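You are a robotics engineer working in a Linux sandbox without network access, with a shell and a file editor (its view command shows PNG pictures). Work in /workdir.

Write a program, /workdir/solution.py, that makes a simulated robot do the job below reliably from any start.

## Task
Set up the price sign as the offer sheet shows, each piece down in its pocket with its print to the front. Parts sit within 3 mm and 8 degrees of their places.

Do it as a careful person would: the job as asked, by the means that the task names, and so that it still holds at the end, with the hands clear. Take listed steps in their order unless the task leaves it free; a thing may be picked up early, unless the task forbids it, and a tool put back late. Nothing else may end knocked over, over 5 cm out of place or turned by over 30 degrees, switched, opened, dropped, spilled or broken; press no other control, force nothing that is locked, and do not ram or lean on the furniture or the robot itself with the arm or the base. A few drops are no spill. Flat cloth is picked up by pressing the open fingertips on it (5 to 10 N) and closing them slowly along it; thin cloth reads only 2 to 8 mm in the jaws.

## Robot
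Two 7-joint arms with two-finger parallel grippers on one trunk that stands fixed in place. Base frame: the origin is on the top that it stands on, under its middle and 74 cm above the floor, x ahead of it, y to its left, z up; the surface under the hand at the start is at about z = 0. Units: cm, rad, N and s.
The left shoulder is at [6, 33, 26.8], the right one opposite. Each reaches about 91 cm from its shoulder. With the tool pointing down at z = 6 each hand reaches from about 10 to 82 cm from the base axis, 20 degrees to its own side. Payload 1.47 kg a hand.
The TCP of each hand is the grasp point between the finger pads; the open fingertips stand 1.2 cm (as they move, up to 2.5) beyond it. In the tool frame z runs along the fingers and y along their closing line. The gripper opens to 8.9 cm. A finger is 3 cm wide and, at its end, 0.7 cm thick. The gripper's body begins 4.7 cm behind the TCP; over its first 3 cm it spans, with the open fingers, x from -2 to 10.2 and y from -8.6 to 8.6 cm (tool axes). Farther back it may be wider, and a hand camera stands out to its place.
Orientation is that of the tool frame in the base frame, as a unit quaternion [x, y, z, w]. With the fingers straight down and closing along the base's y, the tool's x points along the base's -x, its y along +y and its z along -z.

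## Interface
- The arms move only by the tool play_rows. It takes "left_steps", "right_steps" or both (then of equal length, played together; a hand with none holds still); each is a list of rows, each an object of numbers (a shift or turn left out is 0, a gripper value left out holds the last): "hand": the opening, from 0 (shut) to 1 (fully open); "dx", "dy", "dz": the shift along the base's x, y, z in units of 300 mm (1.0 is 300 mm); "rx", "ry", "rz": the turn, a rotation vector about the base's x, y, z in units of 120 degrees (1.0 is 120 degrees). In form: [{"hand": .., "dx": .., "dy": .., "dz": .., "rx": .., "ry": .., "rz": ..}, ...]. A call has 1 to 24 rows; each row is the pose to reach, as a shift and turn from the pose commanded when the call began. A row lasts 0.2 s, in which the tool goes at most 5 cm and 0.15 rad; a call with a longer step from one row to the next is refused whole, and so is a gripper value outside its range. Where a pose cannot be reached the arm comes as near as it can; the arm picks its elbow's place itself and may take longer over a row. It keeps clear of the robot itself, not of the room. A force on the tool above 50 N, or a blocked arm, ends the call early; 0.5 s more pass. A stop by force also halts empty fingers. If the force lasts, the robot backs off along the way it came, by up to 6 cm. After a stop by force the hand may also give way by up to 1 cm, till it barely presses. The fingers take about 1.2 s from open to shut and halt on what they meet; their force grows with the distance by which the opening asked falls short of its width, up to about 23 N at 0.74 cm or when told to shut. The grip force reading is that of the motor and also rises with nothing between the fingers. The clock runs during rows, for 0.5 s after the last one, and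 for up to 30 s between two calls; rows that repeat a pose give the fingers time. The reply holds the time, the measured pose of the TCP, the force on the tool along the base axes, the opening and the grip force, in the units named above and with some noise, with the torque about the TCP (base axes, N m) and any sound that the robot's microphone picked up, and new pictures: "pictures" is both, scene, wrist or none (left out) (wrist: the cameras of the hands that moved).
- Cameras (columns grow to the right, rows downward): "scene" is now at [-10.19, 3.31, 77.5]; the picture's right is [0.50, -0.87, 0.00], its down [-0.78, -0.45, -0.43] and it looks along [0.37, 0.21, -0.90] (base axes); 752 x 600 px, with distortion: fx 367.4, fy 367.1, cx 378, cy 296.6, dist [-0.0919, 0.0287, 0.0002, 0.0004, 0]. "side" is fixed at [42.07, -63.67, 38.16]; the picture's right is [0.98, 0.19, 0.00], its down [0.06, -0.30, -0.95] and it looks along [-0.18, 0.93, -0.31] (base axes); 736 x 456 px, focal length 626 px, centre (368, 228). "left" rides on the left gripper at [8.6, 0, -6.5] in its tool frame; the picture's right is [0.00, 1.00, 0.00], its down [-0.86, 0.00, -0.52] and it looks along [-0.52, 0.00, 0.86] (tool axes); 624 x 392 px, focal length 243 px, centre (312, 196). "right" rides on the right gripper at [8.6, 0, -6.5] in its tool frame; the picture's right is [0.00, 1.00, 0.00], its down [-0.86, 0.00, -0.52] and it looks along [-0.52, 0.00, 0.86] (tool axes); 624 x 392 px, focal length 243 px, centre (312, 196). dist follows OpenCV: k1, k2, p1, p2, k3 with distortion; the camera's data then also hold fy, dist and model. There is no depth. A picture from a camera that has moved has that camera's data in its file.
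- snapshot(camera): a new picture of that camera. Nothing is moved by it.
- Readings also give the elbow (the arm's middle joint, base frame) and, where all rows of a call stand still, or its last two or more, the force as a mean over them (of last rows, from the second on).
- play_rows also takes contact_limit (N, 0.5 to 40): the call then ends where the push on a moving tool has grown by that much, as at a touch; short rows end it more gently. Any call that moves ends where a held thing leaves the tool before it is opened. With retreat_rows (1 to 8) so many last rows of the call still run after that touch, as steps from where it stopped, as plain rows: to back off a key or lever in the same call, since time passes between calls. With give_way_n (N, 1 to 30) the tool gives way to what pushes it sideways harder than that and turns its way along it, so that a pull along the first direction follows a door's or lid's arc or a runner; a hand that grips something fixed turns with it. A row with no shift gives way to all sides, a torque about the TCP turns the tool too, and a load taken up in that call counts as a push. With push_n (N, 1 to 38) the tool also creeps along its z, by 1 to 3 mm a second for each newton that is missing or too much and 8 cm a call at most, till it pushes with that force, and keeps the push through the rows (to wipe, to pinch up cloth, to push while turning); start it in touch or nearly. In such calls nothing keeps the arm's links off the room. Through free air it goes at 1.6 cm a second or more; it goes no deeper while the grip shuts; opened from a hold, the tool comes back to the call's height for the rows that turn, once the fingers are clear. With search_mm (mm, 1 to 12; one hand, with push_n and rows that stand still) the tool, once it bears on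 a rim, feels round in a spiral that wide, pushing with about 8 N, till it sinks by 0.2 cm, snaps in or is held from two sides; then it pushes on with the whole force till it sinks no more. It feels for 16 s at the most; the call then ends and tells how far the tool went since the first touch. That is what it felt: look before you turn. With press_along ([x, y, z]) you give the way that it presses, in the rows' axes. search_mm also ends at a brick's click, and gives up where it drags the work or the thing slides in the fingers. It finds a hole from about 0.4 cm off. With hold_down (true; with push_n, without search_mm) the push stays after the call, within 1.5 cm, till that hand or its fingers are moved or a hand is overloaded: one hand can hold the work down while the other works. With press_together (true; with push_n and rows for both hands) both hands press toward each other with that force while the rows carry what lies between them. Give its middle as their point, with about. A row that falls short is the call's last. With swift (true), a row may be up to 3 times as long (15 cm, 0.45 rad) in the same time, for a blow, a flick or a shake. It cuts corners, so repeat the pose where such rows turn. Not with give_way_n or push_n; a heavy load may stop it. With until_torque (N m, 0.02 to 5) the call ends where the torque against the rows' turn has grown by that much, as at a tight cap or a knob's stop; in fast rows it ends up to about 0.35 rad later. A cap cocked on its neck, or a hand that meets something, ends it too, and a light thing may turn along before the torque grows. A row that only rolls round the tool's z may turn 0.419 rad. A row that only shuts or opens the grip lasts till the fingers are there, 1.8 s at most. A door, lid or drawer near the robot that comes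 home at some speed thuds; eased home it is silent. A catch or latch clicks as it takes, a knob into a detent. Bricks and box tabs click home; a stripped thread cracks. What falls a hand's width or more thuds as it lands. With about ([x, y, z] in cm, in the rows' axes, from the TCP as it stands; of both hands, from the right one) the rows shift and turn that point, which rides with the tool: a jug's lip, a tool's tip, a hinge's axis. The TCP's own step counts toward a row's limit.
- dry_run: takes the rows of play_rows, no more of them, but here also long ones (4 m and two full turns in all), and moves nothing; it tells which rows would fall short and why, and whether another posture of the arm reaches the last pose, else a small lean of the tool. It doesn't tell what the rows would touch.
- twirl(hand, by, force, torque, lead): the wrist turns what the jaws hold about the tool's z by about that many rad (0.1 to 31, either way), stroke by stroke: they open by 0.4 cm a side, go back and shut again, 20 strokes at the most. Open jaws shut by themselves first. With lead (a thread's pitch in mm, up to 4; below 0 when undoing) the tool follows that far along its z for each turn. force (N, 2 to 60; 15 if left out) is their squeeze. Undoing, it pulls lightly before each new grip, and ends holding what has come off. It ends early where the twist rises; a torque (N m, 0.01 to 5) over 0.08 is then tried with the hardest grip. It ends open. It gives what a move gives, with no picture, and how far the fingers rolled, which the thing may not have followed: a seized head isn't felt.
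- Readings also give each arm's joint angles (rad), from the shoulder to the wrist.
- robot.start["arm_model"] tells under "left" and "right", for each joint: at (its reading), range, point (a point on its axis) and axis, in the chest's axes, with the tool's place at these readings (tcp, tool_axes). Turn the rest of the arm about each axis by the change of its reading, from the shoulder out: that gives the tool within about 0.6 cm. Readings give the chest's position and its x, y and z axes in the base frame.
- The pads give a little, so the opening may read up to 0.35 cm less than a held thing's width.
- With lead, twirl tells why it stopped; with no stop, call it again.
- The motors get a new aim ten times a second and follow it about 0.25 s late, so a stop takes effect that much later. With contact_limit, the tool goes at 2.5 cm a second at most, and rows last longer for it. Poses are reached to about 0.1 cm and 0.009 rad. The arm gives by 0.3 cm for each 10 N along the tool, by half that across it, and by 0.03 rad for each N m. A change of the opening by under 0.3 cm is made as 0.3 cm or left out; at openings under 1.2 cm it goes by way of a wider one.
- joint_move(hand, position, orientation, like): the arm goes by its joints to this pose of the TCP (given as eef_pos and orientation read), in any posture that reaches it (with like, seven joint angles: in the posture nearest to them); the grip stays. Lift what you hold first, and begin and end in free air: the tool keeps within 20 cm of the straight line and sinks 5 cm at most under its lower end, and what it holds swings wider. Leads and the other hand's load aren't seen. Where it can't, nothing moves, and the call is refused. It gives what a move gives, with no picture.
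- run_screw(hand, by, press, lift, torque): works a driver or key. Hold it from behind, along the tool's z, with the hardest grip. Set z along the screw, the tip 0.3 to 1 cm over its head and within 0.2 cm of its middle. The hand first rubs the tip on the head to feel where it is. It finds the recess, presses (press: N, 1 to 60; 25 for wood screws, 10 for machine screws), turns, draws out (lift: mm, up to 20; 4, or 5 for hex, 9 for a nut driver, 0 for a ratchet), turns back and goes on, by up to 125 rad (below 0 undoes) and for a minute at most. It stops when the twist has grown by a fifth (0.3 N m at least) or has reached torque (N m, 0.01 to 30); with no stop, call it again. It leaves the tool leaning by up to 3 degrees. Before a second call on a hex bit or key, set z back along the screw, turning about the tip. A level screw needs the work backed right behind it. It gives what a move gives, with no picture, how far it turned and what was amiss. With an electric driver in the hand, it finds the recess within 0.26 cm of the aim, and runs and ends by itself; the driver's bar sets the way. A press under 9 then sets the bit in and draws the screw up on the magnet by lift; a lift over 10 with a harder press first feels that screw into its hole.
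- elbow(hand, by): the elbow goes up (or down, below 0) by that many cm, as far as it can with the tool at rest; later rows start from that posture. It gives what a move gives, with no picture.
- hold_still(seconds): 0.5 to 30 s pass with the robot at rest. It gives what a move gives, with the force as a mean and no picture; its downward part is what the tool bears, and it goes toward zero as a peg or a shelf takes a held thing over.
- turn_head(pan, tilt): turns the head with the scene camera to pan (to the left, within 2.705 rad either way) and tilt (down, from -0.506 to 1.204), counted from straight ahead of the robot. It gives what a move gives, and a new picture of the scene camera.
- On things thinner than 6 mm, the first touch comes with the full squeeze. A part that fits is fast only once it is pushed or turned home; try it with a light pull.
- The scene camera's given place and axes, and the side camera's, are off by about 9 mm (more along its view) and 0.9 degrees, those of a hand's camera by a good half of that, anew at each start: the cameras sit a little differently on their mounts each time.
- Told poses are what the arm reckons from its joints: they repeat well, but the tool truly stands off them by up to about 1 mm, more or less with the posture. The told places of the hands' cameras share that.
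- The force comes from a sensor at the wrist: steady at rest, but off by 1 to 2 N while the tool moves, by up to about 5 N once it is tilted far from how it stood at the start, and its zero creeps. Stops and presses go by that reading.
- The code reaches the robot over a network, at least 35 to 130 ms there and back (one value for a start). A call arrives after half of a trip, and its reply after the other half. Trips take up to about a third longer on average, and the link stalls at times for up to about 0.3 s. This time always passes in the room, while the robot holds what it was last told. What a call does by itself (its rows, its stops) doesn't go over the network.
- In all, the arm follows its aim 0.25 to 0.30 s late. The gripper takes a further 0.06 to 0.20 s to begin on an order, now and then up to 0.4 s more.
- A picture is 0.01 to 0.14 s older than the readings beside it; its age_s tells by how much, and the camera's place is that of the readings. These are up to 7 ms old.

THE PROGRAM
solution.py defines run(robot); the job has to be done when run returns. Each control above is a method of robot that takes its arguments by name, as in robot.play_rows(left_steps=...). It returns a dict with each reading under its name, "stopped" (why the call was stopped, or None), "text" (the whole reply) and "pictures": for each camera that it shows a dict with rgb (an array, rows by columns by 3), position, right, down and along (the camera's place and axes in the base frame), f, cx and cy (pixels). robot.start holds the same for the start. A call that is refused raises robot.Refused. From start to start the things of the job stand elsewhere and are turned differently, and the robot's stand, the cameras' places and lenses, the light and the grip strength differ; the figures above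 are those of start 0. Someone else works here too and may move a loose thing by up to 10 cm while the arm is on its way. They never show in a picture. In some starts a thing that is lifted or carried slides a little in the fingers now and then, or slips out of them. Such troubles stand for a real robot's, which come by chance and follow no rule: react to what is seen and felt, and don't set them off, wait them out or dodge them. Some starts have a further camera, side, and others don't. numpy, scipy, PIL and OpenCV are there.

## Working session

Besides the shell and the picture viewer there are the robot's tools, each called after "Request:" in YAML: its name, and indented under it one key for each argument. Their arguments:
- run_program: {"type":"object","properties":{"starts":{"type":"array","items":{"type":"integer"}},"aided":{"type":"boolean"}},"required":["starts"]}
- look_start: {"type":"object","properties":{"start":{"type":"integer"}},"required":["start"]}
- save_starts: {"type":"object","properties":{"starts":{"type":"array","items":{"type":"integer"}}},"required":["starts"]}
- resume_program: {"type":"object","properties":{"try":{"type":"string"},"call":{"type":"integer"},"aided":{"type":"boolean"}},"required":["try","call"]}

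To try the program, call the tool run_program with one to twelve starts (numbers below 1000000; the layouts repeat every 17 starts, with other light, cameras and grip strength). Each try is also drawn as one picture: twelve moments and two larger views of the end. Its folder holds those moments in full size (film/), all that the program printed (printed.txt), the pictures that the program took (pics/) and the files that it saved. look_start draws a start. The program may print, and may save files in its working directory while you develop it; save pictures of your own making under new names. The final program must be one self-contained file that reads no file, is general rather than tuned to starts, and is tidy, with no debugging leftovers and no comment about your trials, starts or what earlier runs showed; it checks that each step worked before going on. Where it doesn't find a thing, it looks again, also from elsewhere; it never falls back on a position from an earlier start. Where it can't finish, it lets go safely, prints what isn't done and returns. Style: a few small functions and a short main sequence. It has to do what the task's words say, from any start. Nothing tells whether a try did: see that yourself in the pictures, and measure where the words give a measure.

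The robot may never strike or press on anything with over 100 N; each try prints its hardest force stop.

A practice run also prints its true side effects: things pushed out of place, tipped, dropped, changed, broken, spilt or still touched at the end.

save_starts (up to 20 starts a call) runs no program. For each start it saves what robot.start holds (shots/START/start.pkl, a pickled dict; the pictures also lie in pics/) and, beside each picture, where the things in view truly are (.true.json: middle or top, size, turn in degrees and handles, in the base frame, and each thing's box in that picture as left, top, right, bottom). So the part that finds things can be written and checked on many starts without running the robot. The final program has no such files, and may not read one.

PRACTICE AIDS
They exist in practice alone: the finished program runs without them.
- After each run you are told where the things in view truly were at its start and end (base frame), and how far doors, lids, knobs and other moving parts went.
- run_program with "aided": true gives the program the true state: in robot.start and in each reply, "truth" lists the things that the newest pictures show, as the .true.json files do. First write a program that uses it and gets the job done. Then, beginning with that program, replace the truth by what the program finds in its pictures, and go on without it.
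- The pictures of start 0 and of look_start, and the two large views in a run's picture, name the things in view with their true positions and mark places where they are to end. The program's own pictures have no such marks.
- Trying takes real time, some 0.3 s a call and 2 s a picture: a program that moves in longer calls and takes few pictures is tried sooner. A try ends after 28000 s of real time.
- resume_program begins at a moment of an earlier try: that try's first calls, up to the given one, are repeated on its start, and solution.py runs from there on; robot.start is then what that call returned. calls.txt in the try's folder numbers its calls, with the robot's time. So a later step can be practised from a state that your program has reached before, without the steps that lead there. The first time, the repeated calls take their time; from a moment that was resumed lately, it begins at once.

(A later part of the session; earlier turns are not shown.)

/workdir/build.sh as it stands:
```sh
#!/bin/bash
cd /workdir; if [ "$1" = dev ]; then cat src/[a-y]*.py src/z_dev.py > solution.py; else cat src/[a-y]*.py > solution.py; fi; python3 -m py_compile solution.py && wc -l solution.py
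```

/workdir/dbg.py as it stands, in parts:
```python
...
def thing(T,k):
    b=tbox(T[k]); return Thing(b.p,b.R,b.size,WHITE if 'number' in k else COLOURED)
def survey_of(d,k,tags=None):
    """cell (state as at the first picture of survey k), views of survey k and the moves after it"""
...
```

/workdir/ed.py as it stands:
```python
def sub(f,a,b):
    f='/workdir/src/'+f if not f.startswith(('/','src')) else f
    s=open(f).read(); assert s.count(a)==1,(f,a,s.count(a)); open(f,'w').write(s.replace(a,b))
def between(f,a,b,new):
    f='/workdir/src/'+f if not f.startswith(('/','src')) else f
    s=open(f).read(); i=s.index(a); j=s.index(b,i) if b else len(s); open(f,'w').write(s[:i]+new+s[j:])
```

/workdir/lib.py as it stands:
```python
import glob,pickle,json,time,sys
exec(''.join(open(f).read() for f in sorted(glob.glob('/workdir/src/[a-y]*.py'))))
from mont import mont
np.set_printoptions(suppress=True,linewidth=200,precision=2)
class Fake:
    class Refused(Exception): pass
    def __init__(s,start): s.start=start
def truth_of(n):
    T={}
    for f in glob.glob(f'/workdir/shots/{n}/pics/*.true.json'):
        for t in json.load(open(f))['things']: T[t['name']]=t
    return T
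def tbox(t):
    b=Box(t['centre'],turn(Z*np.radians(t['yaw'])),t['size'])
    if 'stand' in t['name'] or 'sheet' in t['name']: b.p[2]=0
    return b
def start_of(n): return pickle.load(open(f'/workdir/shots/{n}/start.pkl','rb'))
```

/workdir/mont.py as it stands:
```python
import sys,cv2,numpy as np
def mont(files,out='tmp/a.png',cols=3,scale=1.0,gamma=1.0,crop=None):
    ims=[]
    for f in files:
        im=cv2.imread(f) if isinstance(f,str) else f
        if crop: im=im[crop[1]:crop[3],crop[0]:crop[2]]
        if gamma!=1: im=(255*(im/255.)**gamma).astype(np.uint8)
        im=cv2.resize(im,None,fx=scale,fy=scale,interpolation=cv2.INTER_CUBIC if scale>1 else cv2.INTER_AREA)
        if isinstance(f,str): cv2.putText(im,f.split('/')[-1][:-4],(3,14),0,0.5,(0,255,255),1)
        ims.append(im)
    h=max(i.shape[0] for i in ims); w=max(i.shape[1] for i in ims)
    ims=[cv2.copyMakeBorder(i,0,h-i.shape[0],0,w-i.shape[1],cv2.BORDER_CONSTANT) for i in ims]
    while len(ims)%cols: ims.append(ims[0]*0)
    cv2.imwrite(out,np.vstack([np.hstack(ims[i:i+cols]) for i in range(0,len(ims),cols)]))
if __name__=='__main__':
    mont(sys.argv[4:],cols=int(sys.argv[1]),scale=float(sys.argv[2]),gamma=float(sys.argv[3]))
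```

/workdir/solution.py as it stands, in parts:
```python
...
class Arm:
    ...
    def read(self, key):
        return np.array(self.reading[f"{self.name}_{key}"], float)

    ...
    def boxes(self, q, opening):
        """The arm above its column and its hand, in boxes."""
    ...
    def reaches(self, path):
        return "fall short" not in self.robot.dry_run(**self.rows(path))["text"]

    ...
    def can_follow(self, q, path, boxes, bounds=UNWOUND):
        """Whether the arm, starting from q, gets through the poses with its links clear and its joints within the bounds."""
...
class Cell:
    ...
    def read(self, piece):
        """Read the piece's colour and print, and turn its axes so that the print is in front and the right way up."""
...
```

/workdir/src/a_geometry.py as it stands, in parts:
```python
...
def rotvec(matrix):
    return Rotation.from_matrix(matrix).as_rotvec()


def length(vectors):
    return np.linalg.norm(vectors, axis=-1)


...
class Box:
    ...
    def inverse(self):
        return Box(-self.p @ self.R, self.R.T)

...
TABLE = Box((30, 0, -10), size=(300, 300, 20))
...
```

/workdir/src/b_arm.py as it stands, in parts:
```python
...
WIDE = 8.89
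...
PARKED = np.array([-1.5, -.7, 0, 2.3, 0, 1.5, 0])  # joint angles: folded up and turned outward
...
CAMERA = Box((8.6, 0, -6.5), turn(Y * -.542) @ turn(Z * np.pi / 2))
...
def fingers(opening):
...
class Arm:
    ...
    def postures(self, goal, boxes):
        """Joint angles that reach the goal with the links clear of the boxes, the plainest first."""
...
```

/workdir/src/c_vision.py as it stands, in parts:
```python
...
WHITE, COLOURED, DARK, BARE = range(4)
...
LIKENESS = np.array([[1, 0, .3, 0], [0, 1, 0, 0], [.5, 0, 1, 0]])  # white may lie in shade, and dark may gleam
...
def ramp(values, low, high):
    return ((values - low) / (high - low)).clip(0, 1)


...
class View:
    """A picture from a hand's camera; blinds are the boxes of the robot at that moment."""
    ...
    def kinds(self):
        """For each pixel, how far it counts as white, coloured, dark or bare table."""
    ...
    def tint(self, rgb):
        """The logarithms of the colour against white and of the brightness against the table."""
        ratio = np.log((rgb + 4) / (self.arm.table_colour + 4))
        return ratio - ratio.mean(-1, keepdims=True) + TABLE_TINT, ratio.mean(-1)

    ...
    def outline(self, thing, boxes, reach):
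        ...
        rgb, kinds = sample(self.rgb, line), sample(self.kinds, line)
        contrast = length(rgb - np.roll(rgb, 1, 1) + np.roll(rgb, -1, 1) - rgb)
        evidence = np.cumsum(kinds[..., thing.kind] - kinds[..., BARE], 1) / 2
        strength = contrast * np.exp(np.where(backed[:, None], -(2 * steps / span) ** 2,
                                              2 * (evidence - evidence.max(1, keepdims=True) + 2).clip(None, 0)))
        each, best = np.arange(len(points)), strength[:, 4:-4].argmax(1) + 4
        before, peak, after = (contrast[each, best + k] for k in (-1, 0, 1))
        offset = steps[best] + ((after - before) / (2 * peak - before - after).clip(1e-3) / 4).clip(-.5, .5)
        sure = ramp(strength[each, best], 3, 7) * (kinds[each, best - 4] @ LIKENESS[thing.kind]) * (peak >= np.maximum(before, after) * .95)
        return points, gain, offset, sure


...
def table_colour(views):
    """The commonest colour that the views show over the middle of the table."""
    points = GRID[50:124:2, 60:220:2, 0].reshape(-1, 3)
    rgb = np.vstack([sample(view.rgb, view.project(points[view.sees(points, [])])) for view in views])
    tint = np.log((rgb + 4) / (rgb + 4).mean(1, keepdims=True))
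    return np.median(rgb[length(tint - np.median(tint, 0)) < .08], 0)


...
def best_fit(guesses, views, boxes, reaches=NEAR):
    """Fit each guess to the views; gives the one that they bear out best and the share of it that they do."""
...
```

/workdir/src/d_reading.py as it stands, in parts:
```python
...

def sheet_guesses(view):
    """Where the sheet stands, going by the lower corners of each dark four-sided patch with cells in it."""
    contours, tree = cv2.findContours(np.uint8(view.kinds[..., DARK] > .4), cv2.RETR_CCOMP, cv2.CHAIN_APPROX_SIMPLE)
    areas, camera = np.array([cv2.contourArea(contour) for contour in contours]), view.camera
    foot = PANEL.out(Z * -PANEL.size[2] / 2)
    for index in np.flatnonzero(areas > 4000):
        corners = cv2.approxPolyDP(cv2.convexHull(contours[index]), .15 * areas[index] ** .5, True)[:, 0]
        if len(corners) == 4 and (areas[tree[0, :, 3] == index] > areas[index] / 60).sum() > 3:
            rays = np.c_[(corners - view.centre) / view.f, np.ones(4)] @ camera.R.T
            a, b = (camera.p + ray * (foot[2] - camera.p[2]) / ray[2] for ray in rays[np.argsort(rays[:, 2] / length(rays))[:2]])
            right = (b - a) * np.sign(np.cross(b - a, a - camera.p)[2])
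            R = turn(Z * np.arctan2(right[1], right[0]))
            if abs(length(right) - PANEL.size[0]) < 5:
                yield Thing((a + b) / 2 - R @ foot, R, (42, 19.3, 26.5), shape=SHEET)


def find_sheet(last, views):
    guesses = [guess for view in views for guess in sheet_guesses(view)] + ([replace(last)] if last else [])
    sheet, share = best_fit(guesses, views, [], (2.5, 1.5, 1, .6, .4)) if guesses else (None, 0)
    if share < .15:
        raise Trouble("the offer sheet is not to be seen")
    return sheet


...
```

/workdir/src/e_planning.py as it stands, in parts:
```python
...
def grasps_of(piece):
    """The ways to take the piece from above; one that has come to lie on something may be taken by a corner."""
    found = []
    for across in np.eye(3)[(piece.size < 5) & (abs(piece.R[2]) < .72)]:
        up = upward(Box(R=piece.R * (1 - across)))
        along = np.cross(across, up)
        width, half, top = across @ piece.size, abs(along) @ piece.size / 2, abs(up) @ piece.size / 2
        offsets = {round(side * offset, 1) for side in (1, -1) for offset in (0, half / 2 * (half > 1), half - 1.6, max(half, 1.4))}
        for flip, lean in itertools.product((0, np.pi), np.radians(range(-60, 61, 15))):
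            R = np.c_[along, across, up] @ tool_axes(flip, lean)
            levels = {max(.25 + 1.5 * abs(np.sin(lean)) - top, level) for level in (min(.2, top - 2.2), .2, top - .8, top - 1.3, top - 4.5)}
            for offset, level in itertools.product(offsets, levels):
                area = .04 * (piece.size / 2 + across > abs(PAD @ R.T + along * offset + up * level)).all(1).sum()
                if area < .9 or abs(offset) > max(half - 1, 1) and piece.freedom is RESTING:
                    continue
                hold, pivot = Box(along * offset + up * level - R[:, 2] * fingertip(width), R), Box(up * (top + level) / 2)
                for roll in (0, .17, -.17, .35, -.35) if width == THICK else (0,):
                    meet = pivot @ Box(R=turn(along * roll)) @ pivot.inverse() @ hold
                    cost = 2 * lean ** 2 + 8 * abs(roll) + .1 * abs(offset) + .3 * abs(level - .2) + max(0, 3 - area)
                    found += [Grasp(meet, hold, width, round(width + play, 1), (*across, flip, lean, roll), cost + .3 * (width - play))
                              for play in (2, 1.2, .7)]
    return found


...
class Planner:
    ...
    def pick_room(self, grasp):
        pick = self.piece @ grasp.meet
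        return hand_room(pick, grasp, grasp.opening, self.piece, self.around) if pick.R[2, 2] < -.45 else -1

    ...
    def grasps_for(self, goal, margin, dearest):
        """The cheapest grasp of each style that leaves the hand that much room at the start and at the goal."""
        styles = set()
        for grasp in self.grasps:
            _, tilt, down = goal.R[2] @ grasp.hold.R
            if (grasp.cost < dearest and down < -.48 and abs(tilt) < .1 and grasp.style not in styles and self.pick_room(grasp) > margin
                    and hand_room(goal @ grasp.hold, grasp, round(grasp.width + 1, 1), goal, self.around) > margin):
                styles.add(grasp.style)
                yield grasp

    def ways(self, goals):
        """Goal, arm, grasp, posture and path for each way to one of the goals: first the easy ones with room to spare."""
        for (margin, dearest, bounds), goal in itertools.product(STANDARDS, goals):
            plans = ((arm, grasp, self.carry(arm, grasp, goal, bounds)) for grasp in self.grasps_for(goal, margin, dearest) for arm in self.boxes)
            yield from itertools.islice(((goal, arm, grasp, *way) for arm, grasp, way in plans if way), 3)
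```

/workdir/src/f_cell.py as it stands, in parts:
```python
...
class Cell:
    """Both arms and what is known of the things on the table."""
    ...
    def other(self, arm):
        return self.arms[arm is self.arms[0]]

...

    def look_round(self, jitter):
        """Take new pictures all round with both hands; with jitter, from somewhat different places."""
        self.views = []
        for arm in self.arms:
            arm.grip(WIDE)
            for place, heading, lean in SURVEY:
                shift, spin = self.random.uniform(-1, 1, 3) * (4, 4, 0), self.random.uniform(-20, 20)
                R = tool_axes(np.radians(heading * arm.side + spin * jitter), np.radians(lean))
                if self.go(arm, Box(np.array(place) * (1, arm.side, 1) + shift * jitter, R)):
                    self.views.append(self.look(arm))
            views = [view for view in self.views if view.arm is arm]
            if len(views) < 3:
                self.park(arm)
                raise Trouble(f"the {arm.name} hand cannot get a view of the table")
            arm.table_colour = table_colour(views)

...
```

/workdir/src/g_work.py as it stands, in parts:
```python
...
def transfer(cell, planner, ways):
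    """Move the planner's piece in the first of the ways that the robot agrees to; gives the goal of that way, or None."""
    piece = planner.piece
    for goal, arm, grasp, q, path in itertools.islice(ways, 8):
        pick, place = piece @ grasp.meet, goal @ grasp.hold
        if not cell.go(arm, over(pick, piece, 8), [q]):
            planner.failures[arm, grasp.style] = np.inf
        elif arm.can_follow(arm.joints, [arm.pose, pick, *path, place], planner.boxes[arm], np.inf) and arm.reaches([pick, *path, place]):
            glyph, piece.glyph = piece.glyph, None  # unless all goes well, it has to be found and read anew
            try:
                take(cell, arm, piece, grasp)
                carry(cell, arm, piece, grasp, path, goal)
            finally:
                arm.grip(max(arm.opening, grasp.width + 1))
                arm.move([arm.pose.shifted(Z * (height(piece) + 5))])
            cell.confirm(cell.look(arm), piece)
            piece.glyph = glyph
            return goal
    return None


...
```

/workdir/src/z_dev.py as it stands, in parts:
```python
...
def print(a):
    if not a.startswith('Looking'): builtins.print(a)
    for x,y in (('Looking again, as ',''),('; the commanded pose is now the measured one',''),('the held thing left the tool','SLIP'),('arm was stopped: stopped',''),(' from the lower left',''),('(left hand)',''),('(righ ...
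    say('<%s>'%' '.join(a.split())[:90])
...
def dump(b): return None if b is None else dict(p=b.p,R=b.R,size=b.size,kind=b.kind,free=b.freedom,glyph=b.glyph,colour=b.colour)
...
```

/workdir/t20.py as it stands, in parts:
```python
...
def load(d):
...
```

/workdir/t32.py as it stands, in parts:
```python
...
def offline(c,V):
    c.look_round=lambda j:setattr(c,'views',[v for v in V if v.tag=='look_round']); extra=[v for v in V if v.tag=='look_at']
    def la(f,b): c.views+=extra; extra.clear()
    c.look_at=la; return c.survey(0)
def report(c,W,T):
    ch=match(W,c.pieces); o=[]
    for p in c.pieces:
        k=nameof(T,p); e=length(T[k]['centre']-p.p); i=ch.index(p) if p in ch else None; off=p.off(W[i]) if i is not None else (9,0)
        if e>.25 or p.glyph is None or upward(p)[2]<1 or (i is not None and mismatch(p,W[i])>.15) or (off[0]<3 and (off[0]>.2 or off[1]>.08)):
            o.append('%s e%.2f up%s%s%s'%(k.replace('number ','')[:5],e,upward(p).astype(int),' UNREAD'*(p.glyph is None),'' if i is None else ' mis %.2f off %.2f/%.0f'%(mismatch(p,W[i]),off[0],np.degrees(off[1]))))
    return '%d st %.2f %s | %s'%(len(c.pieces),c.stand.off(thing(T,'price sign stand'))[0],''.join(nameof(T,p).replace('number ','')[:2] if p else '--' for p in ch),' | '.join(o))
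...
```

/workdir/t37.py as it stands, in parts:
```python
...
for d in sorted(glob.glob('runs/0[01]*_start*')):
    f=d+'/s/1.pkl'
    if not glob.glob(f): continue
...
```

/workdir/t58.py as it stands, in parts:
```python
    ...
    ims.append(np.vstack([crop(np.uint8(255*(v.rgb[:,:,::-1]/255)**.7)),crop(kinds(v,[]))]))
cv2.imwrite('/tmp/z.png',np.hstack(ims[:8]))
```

```bash
cd /workdir && cp solution.py /tmp/before.py && cat > /tmp/e.py <<'E'
from ed import *
sub('src/c_vision.py','''        sure = ramp(strength[each, best], 3, 7) * (kinds[each, best - 4] @ LIKENESS[thing.kind]) * (peak >= np.maximum(before, after) * .95)
''','''        sure = (ramp(strength[each, best], 3, 7) * (kinds[each, best - 4] @ LIKENESS[thing.kind])
                * (peak >= np.maximum(before, after) * .95))
''')
sub('src/e_planning.py','''            levels = {max(.25 + 1.5 * abs(np.sin(lean)) - top, level) for level in (min(.2, top - 2.2), .2, top - .8, top - 1.3, top - 4.5)}
''','''            levels = {max(.25 + 1.5 * abs(np.sin(lean)) - top, level)
                      for level in (min(.2, top - 2.2), .2, top - .8, top - 1.3, top - 4.5)}
''')
sub('src/e_planning.py','''            if (grasp.cost < dearest and down < -.48 and abs(tilt) < .1 and grasp.style not in styles and self.pick_room(grasp) > margin
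''','''            if (grasp.cost < dearest and down < -.48 and abs(tilt) < .1 and grasp.style not in styles
                    and self.pick_room(grasp) > margin
''')
sub('src/e_planning.py','''for grasp in self.grasps_for(goal, margin, dearest) for arm in self.boxes)
''','''
                     for grasp in self.grasps_for(goal, margin, dearest) for arm in self.boxes)
''')
sub('src/g_work.py','''        elif arm.can_follow(arm.joints, [arm.pose, pick, *path, place], planner.boxes[arm], np.inf) and arm.reaches([pick, *path, place]):
''','''        elif (arm.can_follow(arm.joints, [arm.pose, pick, *path, place], planner.boxes[arm], np.inf)
              and arm.reaches([pick, *path, place])):
''')
E
PYTHONPATH=. python3 /tmp/e.py; sed -i 's/ \+$//' src/*.py; ./build.sh; python3 -c "
import ast;print(ast.dump(ast.parse(open('solution.py').read()))==ast.dump(ast.parse(open('/tmp/before.py').read())))"; grep -n "#" solution.py | grep -v -- '-----' | cut -c1-170; md5sum solution.py
```

```text
1378 solution.py
True
116:# Pieces, stand and sheet share their axes: x to the reader's right, y away from the reader, z up.
134:ALOFT = 31  # the robot may find its own way in a move by the joints, so these begin and end that high
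135:PARKED = np.array([-1.5, -.7, 0, 2.3, 0, 1.5, 0])  # joint angles: folded up and turned outward
136:UNWOUND = np.array([9, 9, 9, 9, 9, 9, 2.9])  # bounds for the joint angles that keep the wrist from its stop,
137:EASY = np.array([9, 1.1, 9, 2.98, 1.8, 9, 2.9])  # and also the arm from lying low, folding tight or twisting
178:        self.low[1] = -1.1  # leant farther back, the arm folds onto itself
183:        self.mount = np.zeros(6)  # how its camera's true shift and turn differ from the told ones
380:TABLE_TINT = np.array([-.155, 0, .155])  # the logarithm of the light blue top's colour against white
381:LIKENESS = np.array([[1, 0, .3, 0], [0, 1, 0, 0], [.5, 0, 1, 0]])  # white may lie in shade, and dark may gleam
383:NEAR = (.6, .4, .3, .3)  # how far from the expected outline each round of a fit looks for edges
387:STANCES = [np.eye(3), turn(Y * np.pi / 2), turn(X * np.pi / 2)]  # upright, on end and flat
706:PANEL = SHEET[0] @ Box((0, 0, -.5), size=(35.6, .4, 20.6))  # the dark drawing of the sign on the sheet
707:SHARP = 4.0  # pixels per cm at which print can be read
708:UNLIKE = .36  # the mismatch from which on two pieces are not the same
826:ABOVE = 3.5  # a carried piece halts this far over its place
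827:STANDARDS = (.45, 1.3, EASY), (.3, 9, EASY), (.3, 9, UNWOUND), (.1, 9, UNWOUND)  # room, dearest grasp, joint bounds
828:PAD = np.mgrid[-1.4:1.5:.2, :1, -2.9:0:.2].reshape(3, -1).T  # points on a finger pad, from its tip
940:        self.failures = collections.Counter()  # how often no path was found, for each arm and style of grasp
991:# Where the left hand looks from: TCP, heading and lean in degrees. The right hand takes the mirror images.
994:UNSEEN = [TABLE.shifted(Z * 18), Box((90, 0, 0), size=(64, 300, 58))]  # kept clear of until the table is surveyed
1012:        self.variety = 0  # from 0 to 1: how far to depart from the usual ways, as a job fails again and again
1013:        self.homes, self.stopovers = [], []  # where the pieces stood at first, and where pieces have been set aside
1145:SHORT = .75  # a piece that comes to bear farther above its place than this is not down
1218:            glyph, piece.glyph = piece.glyph, None  # unless all goes well, it has to be found and read anew
1322:SURVEYS, TRIES = 60, 24  # the most in all, and the most in a row for one piece
b3bb4afc11f5c2f7dda0dea211851f4a  solution.py
```

Request:
run_program:
  starts: [99996,199999,299995,399990,499985]

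```text
start 99996: the program ran to its end; ended at 597 s after 349 calls; force stops 0; side effects: none; picture: runs/025_start99996/film.png
truly, at the start (base frame, cm): offer header middle [34.3, 15.5, 2.4], turned -20.0 degrees; cola plate middle [61.7, 1.8, 2.4], turned -157.0 degrees; number two block middle [47.0, -17.9, 2.4], turned -152.0 degrees; number eight block middle [47.9, -40.6, 2.4], turned -82.0 degrees; number zero block middle [17.3, -23.4, 2.4], turned 35.0 degrees; juice plate middle [5.5, -10.1, 2.4], turned 51.0 degrees; number four block middle [19.8, -38.4, 2.4], turned 7.0 degrees; number seven block middle [41.4, -55.9, 2.4], turned -165.0 degrees; number five block middle [22.2, -12.3, 2.4], turned -71.0 degrees; number one block middle [31.2, -54.5, 2.4], turned -93.0 degrees; number three block middle [23.0, -47.0, 2.4], turned -90.0 degrees; water plate middle [32.5, 1.5, 2.4], turned -85.0 degrees; price sign stand middle [32.0, -19.7, 5.5], turned -90.0 degrees; offer sheet middle [65.7, -27.2, 13.3], turned -101.0 degrees; tea plate middle [23.2, 15.5, 2.4], turned -83.0 degrees
truly, at the end (base frame, cm): offer header middle [37.0, -19.6, 12.4], turned -90.0 degrees; cola plate middle [32.0, -12.7, 8.2], turned -90.0 degrees; number two block middle [32.0, -20.0, 8.2], turned -90.0 degrees; number eight block middle [32.0, -25.2, 8.2], turned -90.0 degrees; number zero block middle [32.0, -29.4, 8.2], turned -90.0 degrees; juice plate middle [27.0, -12.7, 4.0], turned -90.0 degrees; number four block middle [27.0, -20.0, 4.0], turned -89.0 degrees; number seven block middle [27.1, -25.2, 4.0], turned -90.0 degrees; number five block middle [27.0, -29.4, 4.0], turned -90.0 degrees; number three block middle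 [23.0, -47.0, 2.4], turned -90.0 degrees; number one block middle [31.2, -54.5, 2.4], turned -93.0 degrees
Looking again, as feeling for a pocket may have shifted the stand.
The sign is set up.

start 199999: the program ran to its end; ended at 940 s after 501 calls; force stops 0; side effects: none; picture: runs/025_start199999/film.png
truly, at the start (base frame, cm): offer header middle [38.3, 25.7, 2.4], turned 27.0 degrees; cola plate middle [42.3, 8.5, 2.4], turned 96.0 degrees; number two block middle [0.2, -23.2, 2.4], turned 178.0 degrees; number eight block middle [44.8, -28.9, 2.4], turned 30.0 degrees; number zero block middle [27.6, -31.9, 2.4], turned -177.0 degrees; juice plate middle [43.9, -2.9, 2.4], turned -110.0 degrees; number four block middle [35.9, -48.5, 2.4], turned -20.0 degrees; number seven block middle [42.3, -18.5, 2.4], turned 61.0 degrees; number five block middle [9.0, -50.7, 2.4], turned -126.0 degrees; number one block middle [26.2, -49.5, 2.4], turned -93.0 degrees; price sign stand middle [27.0, -14.7, 5.5], turned -90.0 degrees; offer sheet middle [60.0, -21.9, 13.3], turned -95.0 degrees; water plate middle [27.5, 6.5, 2.4], turned -85.0 degrees; number three block middle [18.0, -42.0, 2.4], turned -90.0 degrees
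truly, at the end (base frame, cm): offer header middle [32.0, -14.6, 12.4], turned -90.0 degrees; cola plate middle [27.0, -7.7, 8.2], turned -90.0 degrees; number two block middle [27.0, -14.9, 8.2], turned -90.0 degrees; number eight block middle [27.1, -20.1, 8.2], turned -90.0 degrees; number zero block middle [27.0, -24.4, 8.2], turned -90.0 degrees; juice plate middle [22.0, -7.6, 4.0], turned -90.0 degrees; number four block middle [22.1, -14.9, 4.0], turned -90.0 degrees; number seven block middle [22.1, -20.1, 4.0], turned -90.0 degrees; number five block middle [22.1, -24.4, 4.0], turned -90.0 degrees; number one block middle [26.2, -49.5, 2.4], turned -93.0 degrees; number three block middle [18.0, -42.0, 2.4], turned -90.0 degrees
Looking again, as the offer sheet is not to be seen.
Looking again, as a piece is not where it should be.
The sign is set up.

start 299995: the program ran to its end; ended at 549 s after 336 calls; force stops 0; side effects: none; picture: runs/025_start299995/film.png
truly, at the start (base frame, cm): offer header middle [46.7, 37.2, 2.4], turned -110.0 degrees; cola plate middle [15.2, 15.7, 2.4], turned -108.0 degrees; number two block middle [8.1, -18.4, 2.4], turned 173.0 degrees; number eight block middle [5.4, -6.9, 2.4], turned -51.0 degrees; number zero block middle [18.0, -11.6, 2.4], turned -170.0 degrees; juice plate middle [44.9, 3.1, 2.4], turned 1.0 degrees; number four block middle [18.8, 4.4, 2.4], turned -137.0 degrees; number seven block middle [50.0, -21.5, 2.4], turned 100.0 degrees; number five block middle [41.9, -4.2, 2.4], turned 88.0 degrees; price sign stand middle [32.0, 10.3, 5.5], turned -90.0 degrees; water plate middle [32.5, 31.5, 2.4], turned -85.0 degrees; offer sheet middle [65.4, 8.3, 13.3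], turned -87.0 degrees; number one block middle [31.2, -24.5, 2.4], turned -93.0 degrees; number three block middle [23.0, -17.0, 2.4], turned -90.0 degrees; tea plate middle [23.2, 45.5, 2.4], turned -83.0 degrees
truly, at the end (base frame, cm): offer header middle [37.0, 10.4, 12.4], turned -90.0 degrees; cola plate middle [32.0, 17.4, 8.2], turned -90.0 degrees; number two block middle [32.0, 10.1, 8.2], turned -90.0 degrees; number eight block middle [32.0, 4.8, 8.2], turned -90.0 degrees; number zero block middle [32.0, 0.7, 8.2], turned -90.0 degrees; juice plate middle [27.0, 17.3, 4.0], turned -90.0 degrees; number four block middle [27.0, 10.0, 4.0], turned -90.0 degrees; number seven block middle [27.0, 4.8, 4.0], turned -90.0 degrees; number five block middle [27.0, 0.6, 4.0], turned -90.0 degrees; tea plate middle [23.2, 45.5, 2.4], turned -83.0 degrees
The sign is set up.

start 399990: the program ran to its end; ended at 534 s after 326 calls; force stops 0; side effects: none; picture: runs/025_start399990/film.png
truly, at the start (base frame, cm): offer header middle [43.6, 29.1, 2.4], turned -70.0 degrees; cola plate middle [25.7, 44.7, 2.4], turned 155.0 degrees; number two block middle [44.4, -13.8, 2.4], turned -151.0 degrees; number eight block middle [39.3, -16.5, 2.4], turned 174.0 degrees; number zero block middle [27.0, -26.8, 2.4], turned -96.0 degrees; juice plate middle [20.4, 24.9, 2.4], turned 50.0 degrees; number four block middle [45.9, -8.3, 2.4], turned 155.0 degrees; number seven block middle [7.8, -12.5, 2.4], turned 53.0 degrees; number five block middle [13.6, 5.1, 2.4], turned -140.0 degrees; price sign stand middle [32.0, 0.3, 5.5], turned -90.0 degrees; number one block middle [31.2, -34.5, 2.4], turned -93.0 degrees; offer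 sheet middle [65.5, 1.0, 13.3], turned -100.0 degrees; number three block middle [23.0, -27.0, 2.4], turned -90.0 degrees; water plate middle [32.5, 21.5, 2.4], turned -85.0 degrees
truly, at the end (base frame, cm): offer header middle [37.0, 0.4, 12.4], turned -90.0 degrees; cola plate middle [32.0, 7.4, 8.2], turned -90.0 degrees; number two block middle [32.0, 0.1, 8.2], turned -90.0 degrees; number eight block middle [32.0, -5.1, 8.2], turned -90.0 degrees; number zero block middle [32.1, -9.3, 8.2], turned -90.0 degrees; juice plate middle [27.0, 7.3, 4.0], turned -90.0 degrees; number four block middle [27.0, 0.0, 4.0], turned -90.0 degrees; number seven block middle [27.1, -5.2, 4.0], turned -90.0 degrees; number five block middle [27.0, -9.4, 4.0], turned -90.0 degrees; tea plate middle [23.2, 35.5, 2.4], turned -83.0 degrees
The sign is set up.

start 499985: the program ran to its end; ended at 1137 s after 572 calls; force stops 0; side effects: none; picture: runs/025_start499985/film.png
truly, at the start (base frame, cm): offer header middle [50.9, 27.7, 2.4], turned 71.0 degrees; cola plate middle [8.9, 11.3, 2.4], turned 171.0 degrees; number two block middle [35.7, -28.6, 2.4], turned -71.0 degrees; number eight block middle [13.3, -0.1, 2.4], turned -136.0 degrees; number zero block middle [44.1, -4.8, 2.4], turned -49.0 degrees; juice plate middle [-2.3, 13.4, 2.4], turned -90.0 degrees; number four block middle [34.1, -20.5, 2.4], turned 54.0 degrees; number seven block middle [41.7, -18.0, 2.4], turned -177.0 degrees; number five block middle [26.4, -24.3, 2.4], turned -104.0 degrees; number one block middle [26.2, -29.5, 2.4], turned -93.0 degrees; price sign stand middle [27.0, 5.3, 5.5], turned -90.0 degrees; number three block middle [18.0,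 -22.0, 2.4], turned -90.0 degrees; offer sheet middle [59.9, -4.6, 13.3], turned -94.0 degrees; water plate middle [27.5, 26.5, 2.4], turned -85.0 degrees
truly, at the end (base frame, cm): offer header middle [32.0, 5.3, 12.4], turned -90.0 degrees; cola plate middle [26.9, 12.4, 8.2], turned -90.0 degrees; number two block middle [27.0, 5.1, 8.2], turned -90.0 degrees; number eight block middle [27.0, -0.2, 8.2], turned -90.0 degrees; number zero block middle [27.0, -4.3, 8.2], turned -90.0 degrees; juice plate middle [22.0, 12.3, 4.0], turned -90.0 degrees; number four block middle [22.0, 5.1, 4.0], turned -90.0 degrees; number seven block middle [22.0, -0.1, 4.0], turned -90.0 degrees; number five block middle [22.0, -4.4, 4.0], turned -90.0 degrees; tea plate middle [18.2, 40.5, 2.4], turned -83.0 degrees
Looking again, as the left arm was stopped: stopped in row 5 (left hand): the held thing left the tool; the commanded pose is now the measured one.
Looking again, as the left arm was stopped: stopped in row 9 (left hand): the held thing left the tool; the commanded pose is now the measured one.
The sign is set up.
```

```bash
cd /workdir; ls runs/025_start199999/pics | head -8 | tr '\n' ' '; cat runs/025_start199999/pics/$(ls runs/025_start199999/pics | grep json | sed -n 6p) | tr -d ' \n' | cut -c1-500; cat > t64.py <<'E'
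# montage of an unaided try's pictures: python3 t64.py dir first last
import sys,glob,cv2,numpy as np
fs=[f for f in sorted(glob.glob(sys.argv[1]+'/pics/*.png')) if not f.split('/')[-1].startswith('000')][int(sys.argv[2]):int(sys.argv[3])]
ims=[cv2.putText(cv2.resize(cv2.imread(f),(312,196)),f.split('/')[-1][:-4],(3,12),0,.4,(0,0,255)) for f in fs]
ims+=[ims[0]*0]*(-len(ims)%4); cv2.imwrite('/tmp/z.png',np.vstack([np.hstack(ims[i:i+4]) for i in range(0,len(ims),4)]))
E
python3 t64.py runs/025_start199999 0 16
```

```text
000_left.json 000_left.png 000_right.json 000_right.png 000_scene.json 000_scene.png 000_side.json 000_side.png {"position":[54.9,47.09,36.07],"right":[0.4986,-0.8669,0.002],"down":[-0.5462,-0.3124,0.7772],"along":[-0.6731,-0.3886,-0.6292],"f":242.8,"cx":312.0,"cy":196.0,"age_s":0.086}
```

View /tmp/z.png

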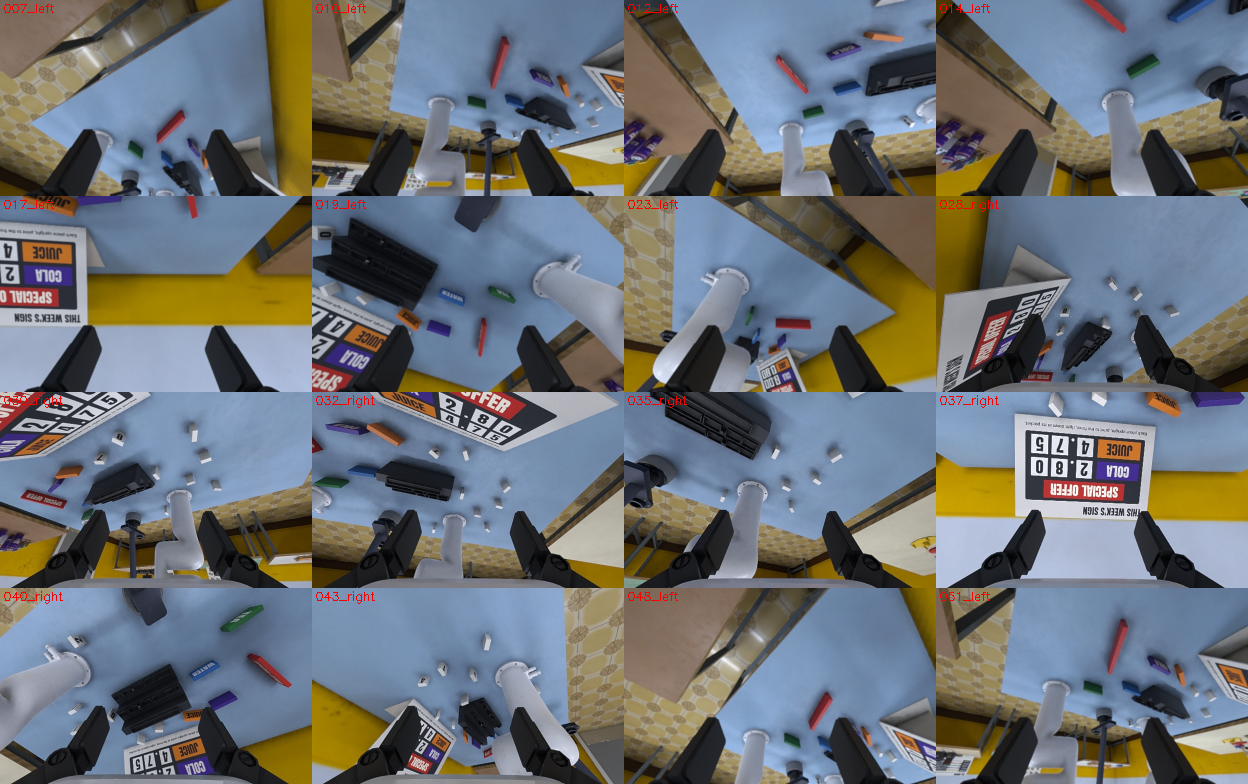

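```bash
cd /workdir && cat > una.py <<'E'
# views from an unaided try's pictures
from dbg import *
def pics(d,first,last,n):
    c=Cell(Fake(start_of(n%17))); V=[]
    for f in [f for f in sorted(glob.glob(d+'/pics/*.png')) if not f.split('/')[-1].startswith('000')][first:last]:
        pic=json.load(open(f[:-3]+'json')); pic['rgb']=cv2.imread(f)[:,:,::-1].copy(); a=c.arms['right' in f]
        v=View(a,pic,[]); tool=v.told@CAMERA.inverse(); q=next(a.postures(tool,[TABLE]),None); o=c.other(a)
        v.blinds=c.posts+o.boxes(PARKED,WIDE)+(a.boxes(q,WIDE)[:5] if q is not None else [])+[tool@b for b in fingers(WIDE)]; v.name=f.split('/')[-1][:-4]; V.append(v)
    for a in c.arms: a.table_colour=table_colour([v for v in V if v.arm is a][:7])
    return c,V
E
cat > t65.py <<'E'
from una import *
c,V=pics('runs/025_start199999',0,14,199999); print([a.table_colour for a in c.arms])
for v in V:
    for g in sheet_guesses(v): print(v.name,g.p,rotvec(g.R)); print(best_fit([g],V,[],(2.5,1.5,1,.6,.4))[1],g.p)
v=V[11]; print(v.f); d=v.kinds[...,DARK]
cv2.imwrite('/tmp/z.png',np.hstack([np.uint8(v.rgb[:,:,::-1]),np.dstack([np.uint8(255*(d>.4))]*2+[np.uint8(255*d)])])[:300])
E
OMP_NUM_THREADS=1 python3 t65.py
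```

```text
[array([ 99.85, 122.74, 153.88], dtype=float32), array([ 99.17, 119.55, 148.9 ], dtype=float32)]
242.8
```

View /tmp/z.png

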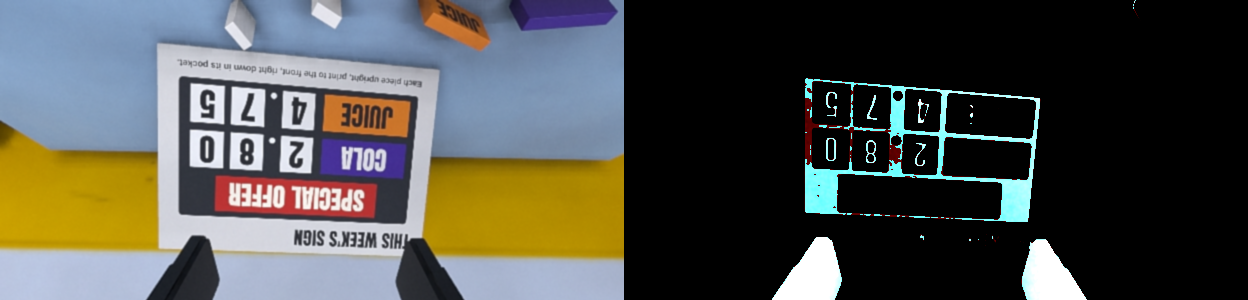

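```bash
cd /workdir && cat > t66.py <<'E'
from una import *
import lib,re
src=open('src/d_reading.py').read(); src=src[src.index('def sheet_guesses'):src.index('def find_sheet')]
def variant(expr):
    g=dict(lib.__dict__); exec(re.sub(r'np\.uint8\(view.*?\), cv2.RETR','np.uint8(%s), cv2.RETR'%expr,src),g); return g['sheet_guesses']
VAR=[variant(e) for e in ['view.kinds[..., DARK] > .4']+['view.tint(view.rgb)[1] < %s'%l for l in (0,-.15,-.3,-.45,-.6,-.75)]]
def score(name,V,true):
    o=[]
    for f in VAR:
        G=[g for v in V for g in f(v)]; good=sum(length(g.p[:2]-true[:2])<4 for g in G); o.append('%d'%good+('+%d'%(len(G)-good) if len(G)>good else ''))
    print(name[-10:],' '.join(x.ljust(3) for x in o),flush=True)
for d in sorted(glob.glob('runs/02[234]_start*')+glob.glob('runs/01[36]_start*')):
    if not glob.glob(d+'/s/1.pkl'): continue
    c,V=survey_of(d,1,['look_round']); T={}
    for v in V: T.update(v.T)
    score(d,V,np.array(T['offer sheet']['centre']))
for d in sorted(glob.glob('runs/025_start*')):
    n=int(d.split('start')[1]); c,V=pics(d,0,14,n); score(d,V,np.array(truth_of(n%17)['offer sheet']['centre']))
E
OMP_NUM_THREADS=1 timeout 560 python3 t66.py | paste - - 
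```

```text
13_start12 2   3   3   4+1 3+1 3   2  	13_start13 2   3   3   3   3   2   2  
13_start14 2   2+1 2   2   2   2   2  	13_start15 2   2   4   3   3   2   2  
13_start16 1   2   4   3+1 3+1 3   2  	13_start18 2   3   3   3   2   2   2  
13_start19 1   1   1   1   3   3   1  	13_start22 2   3   3   3   3   3   2  
16_start13 2   3   3   3   2   2+1 2  	16_start18 2   3   3   3   2   2   2  
016_start2 1   1   2   2   2   2   2  	16_start22 2   3   3   3   3   3   3  
22_start19 1   1   1   2   3   2   2  	22_start28 1   2   1   1+1 1   1   1  
22_start31 2   3   3   3   3   2   2  	22_start32 2   2   4   4   3   3   3  
23_start18 2   3   3   2   2   2   2  	23_start26 2   3   3   3   2   2   2  
23_start27 2   2   2   2   2   2   2  	start10207 2   3   3   3   3   2   2  
start11908 2+1 3   4   3   3   3   2  	start13612 2   3   3   3   3   3   2  
_start1700 3   3+1 3+1 3+1 3+1 3   3  	_start3403 2   3   3+1 3+1 2+1 2+1 2+1
_start5104 2   2   3   3   3   3   2  	_start6805 2   3   3   3   3   3   2+1
_start8506 1+1 1   1+1 1+1 1+1 1   1  	tart199999 0   1   1   1   1   1   0  
tart299995 2   2   3   3   2   2   2  	tart399990 2   4   4   3   3   3   2  
tart499985 2   4   4   4   3   2   2  	start99996 2   1   1   1   2   2   2  
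```

```bash
cd /workdir && cat > /tmp/e.py <<'E'
from ed import *
sub('src/d_reading.py','np.uint8(view.kinds[..., DARK] > .4)','np.uint8(view.tint(view.rgb)[1] < -.35)')
E
PYTHONPATH=. python3 /tmp/e.py; grep -n "findContours" src/*.py; cat t32.py
```

```text
src/d_reading.py:12:    contours, tree = cv2.findContours(np.uint8(view.tint(view.rgb)[1] < -.35), cv2.RETR_CCOMP, cv2.CHAIN_APPROX_SIMPLE)
# offline survey (no robot moves) on logged surveys; 'fresh' = no carry-over
from dbg import *
def offline(c,V):
    c.look_round=lambda j:setattr(c,'views',[v for v in V if v.tag=='look_round']); extra=[v for v in V if v.tag=='look_at']
    def la(f,b): c.views+=extra; extra.clear()
    c.look_at=la; return c.survey(0)
def report(c,W,T):
    ch=match(W,c.pieces); o=[]
    for p in c.pieces:
        k=nameof(T,p); e=length(T[k]['centre']-p.p); i=ch.index(p) if p in ch else None; off=p.off(W[i]) if i is not None else (9,0)
        if e>.25 or p.glyph is None or upward(p)[2]<1 or (i is not None and mismatch(p,W[i])>.15) or (off[0]<3 and (off[0]>.2 or off[1]>.08)):
            o.append('%s e%.2f up%s%s%s'%(k.replace('number ','')[:5],e,upward(p).astype(int),' UNREAD'*(p.glyph is None),'' if i is None else ' mis %.2f off %.2f/%.0f'%(mismatch(p,W[i]),off[0],np.degrees(off[1]))))
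    return '%d st %.2f %s | %s'%(len(c.pieces),c.stand.off(thing(T,'price sign stand'))[0],''.join(nameof(T,p).replace('number ','')[:2] if p else '--' for p in ch),' | '.join(o))
if __name__=='__main__':
  for a in sys.argv[2:]:
    r,k=a.split(':'); d=glob.glob('runs/'+r.replace('_','_start'))[0]; c,V=survey_of(d,k,['look_round','look_at']); t0=time.time()
    if sys.argv[1]=='fresh': c.pieces=[]; c.stand=None
    try: W=offline(c,V); print(a,'%.0fs'%(time.time()-t0),report(c,W,V[-1].T),flush=True)
    except Trouble as e: print(a,e)
```

```bash
cd /workdir && cat > t67.py <<'E'
# the first survey under other camera responses
from t32 import *
rng=np.random.default_rng(0)
P={'same':lambda x:x,'hard':lambda x:128*(x/128)**1.25,'soft':lambda x:128*(x/128)**.8,'blur':lambda x:cv2.GaussianBlur(x,(0,0),.9)+rng.normal(0,3,x.shape),'bright':lambda x:x*1.3,'dim':lambda x:x*.6+rng.normal(0,3,x.shape)}
for a in sys.argv[1:]:
  for name,f in P.items():
    d=glob.glob('runs/'+a.replace('_','_start'))[0]; c,V=survey_of(d,1,['look_round','look_at'])
    for v in V: v.rgb=cv2.GaussianBlur(np.float32(f(np.float32(v.e['pic']['rgb'])).clip(0,255).round()),(0,0),.7)
    for arm in c.arms: arm.table_colour=table_colour([v for v in V if v.arm is arm and v.tag=='look_round'])
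    try: W=offline(c,V); r=report(c,W,V[-1].T).replace('jufosefi'+'cotweizeof','ok').replace(' up[0 0 1]','')
    except Trouble as e: r=str(e)
    import re
    if not re.fullmatch(r'13 st 0.[01]\d ok \| ',r): print(a,name,r[:170],flush=True)
E
(OMP_NUM_THREADS=1 timeout 1500 python3 t67.py 024_1700 024_3403 024_5104 022_28 > /tmp/a.txt 2>&1 & OMP_NUM_THREADS=1 timeout 1500 python3 t67.py 024_10207 024_11908 024_13612 022_19 > /tmp/b.txt 2>&1; wait); cat /tmp/a.txt /tmp/b.txt
```

```text
Shell command timed out.
Tool interaction exceeded 880.0 seconds.
```

```bash

```

```text
(no output)
```

```bash
cd /workdir; pgrep -af t67 | head; cat /tmp/a.txt /tmp/b.txt; free -m | head -2
```

```text
024_1700 soft 13 st 0.05 ok | offer e0.15 mis 0.20 off 30.29/176
024_1700 blur 13 st 0.05 ok | eight e0.05 mis 0.19 off 24.94/173
024_1700 bright 13 st 0.05 ok | eight e0.06 mis 0.21 off 24.95/175
024_1700 dim 13 st 0.05 ok | offer e0.14 mis 0.20 off 30.29/176 | eight e0.04 mis 0.15 off 24.93/174
024_3403 same 13 st 0.05 ok | offer e0.07 mis 0.16 off 28.59/66 | cola  e0.02 mis 0.17 off 22.43/103
024_3403 hard 13 st 0.03 ok | cola  e0.02 mis 0.21 off 22.42/103
024_3403 soft 13 st 0.04 ok | cola  e0.02 mis 0.17 off 22.42/102
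024_3403 blur 13 st 0.06 ok | offer e0.07 mis 0.17 off 28.57/66 | cola  e0.03 mis 0.17 off 22.44/102
024_3403 bright 13 st 0.05 ok | offer e0.07 mis 0.16 off 28.58/66 | cola  e0.02 mis 0.17 off 22.43/103
024_3403 dim 13 st 0.05 ok | offer e0.07 mis 0.15 off 28.58/66 | cola  e0.02 mis 0.16 off 22.43/103
024_5104 same 13 st 0.08 ok | five  e0.07 mis 0.18 off 9.45/169
024_10207 hard 13 st 0.03 ok | five  e0.01 mis 0.17 off 16.23/124
024_11908 hard 13 st 0.12 ok | eight e0.05 mis 0.16 off 14.53/153
024_11908 blur 13 st 0.15 ok | eight e0.06 mis 0.18 off 14.53/152
               total        used        free      shared  buff/cache   available
Mem:            3984         279        3792          13          73        3704
```

```bash
cd /workdir && ./build.sh && md5sum solution.py && rm -rf src_bak3 && cp -r src src_bak3
```

```text
1378 solution.py
de4a8f772dc07debba1873e02825430e  solution.py
```

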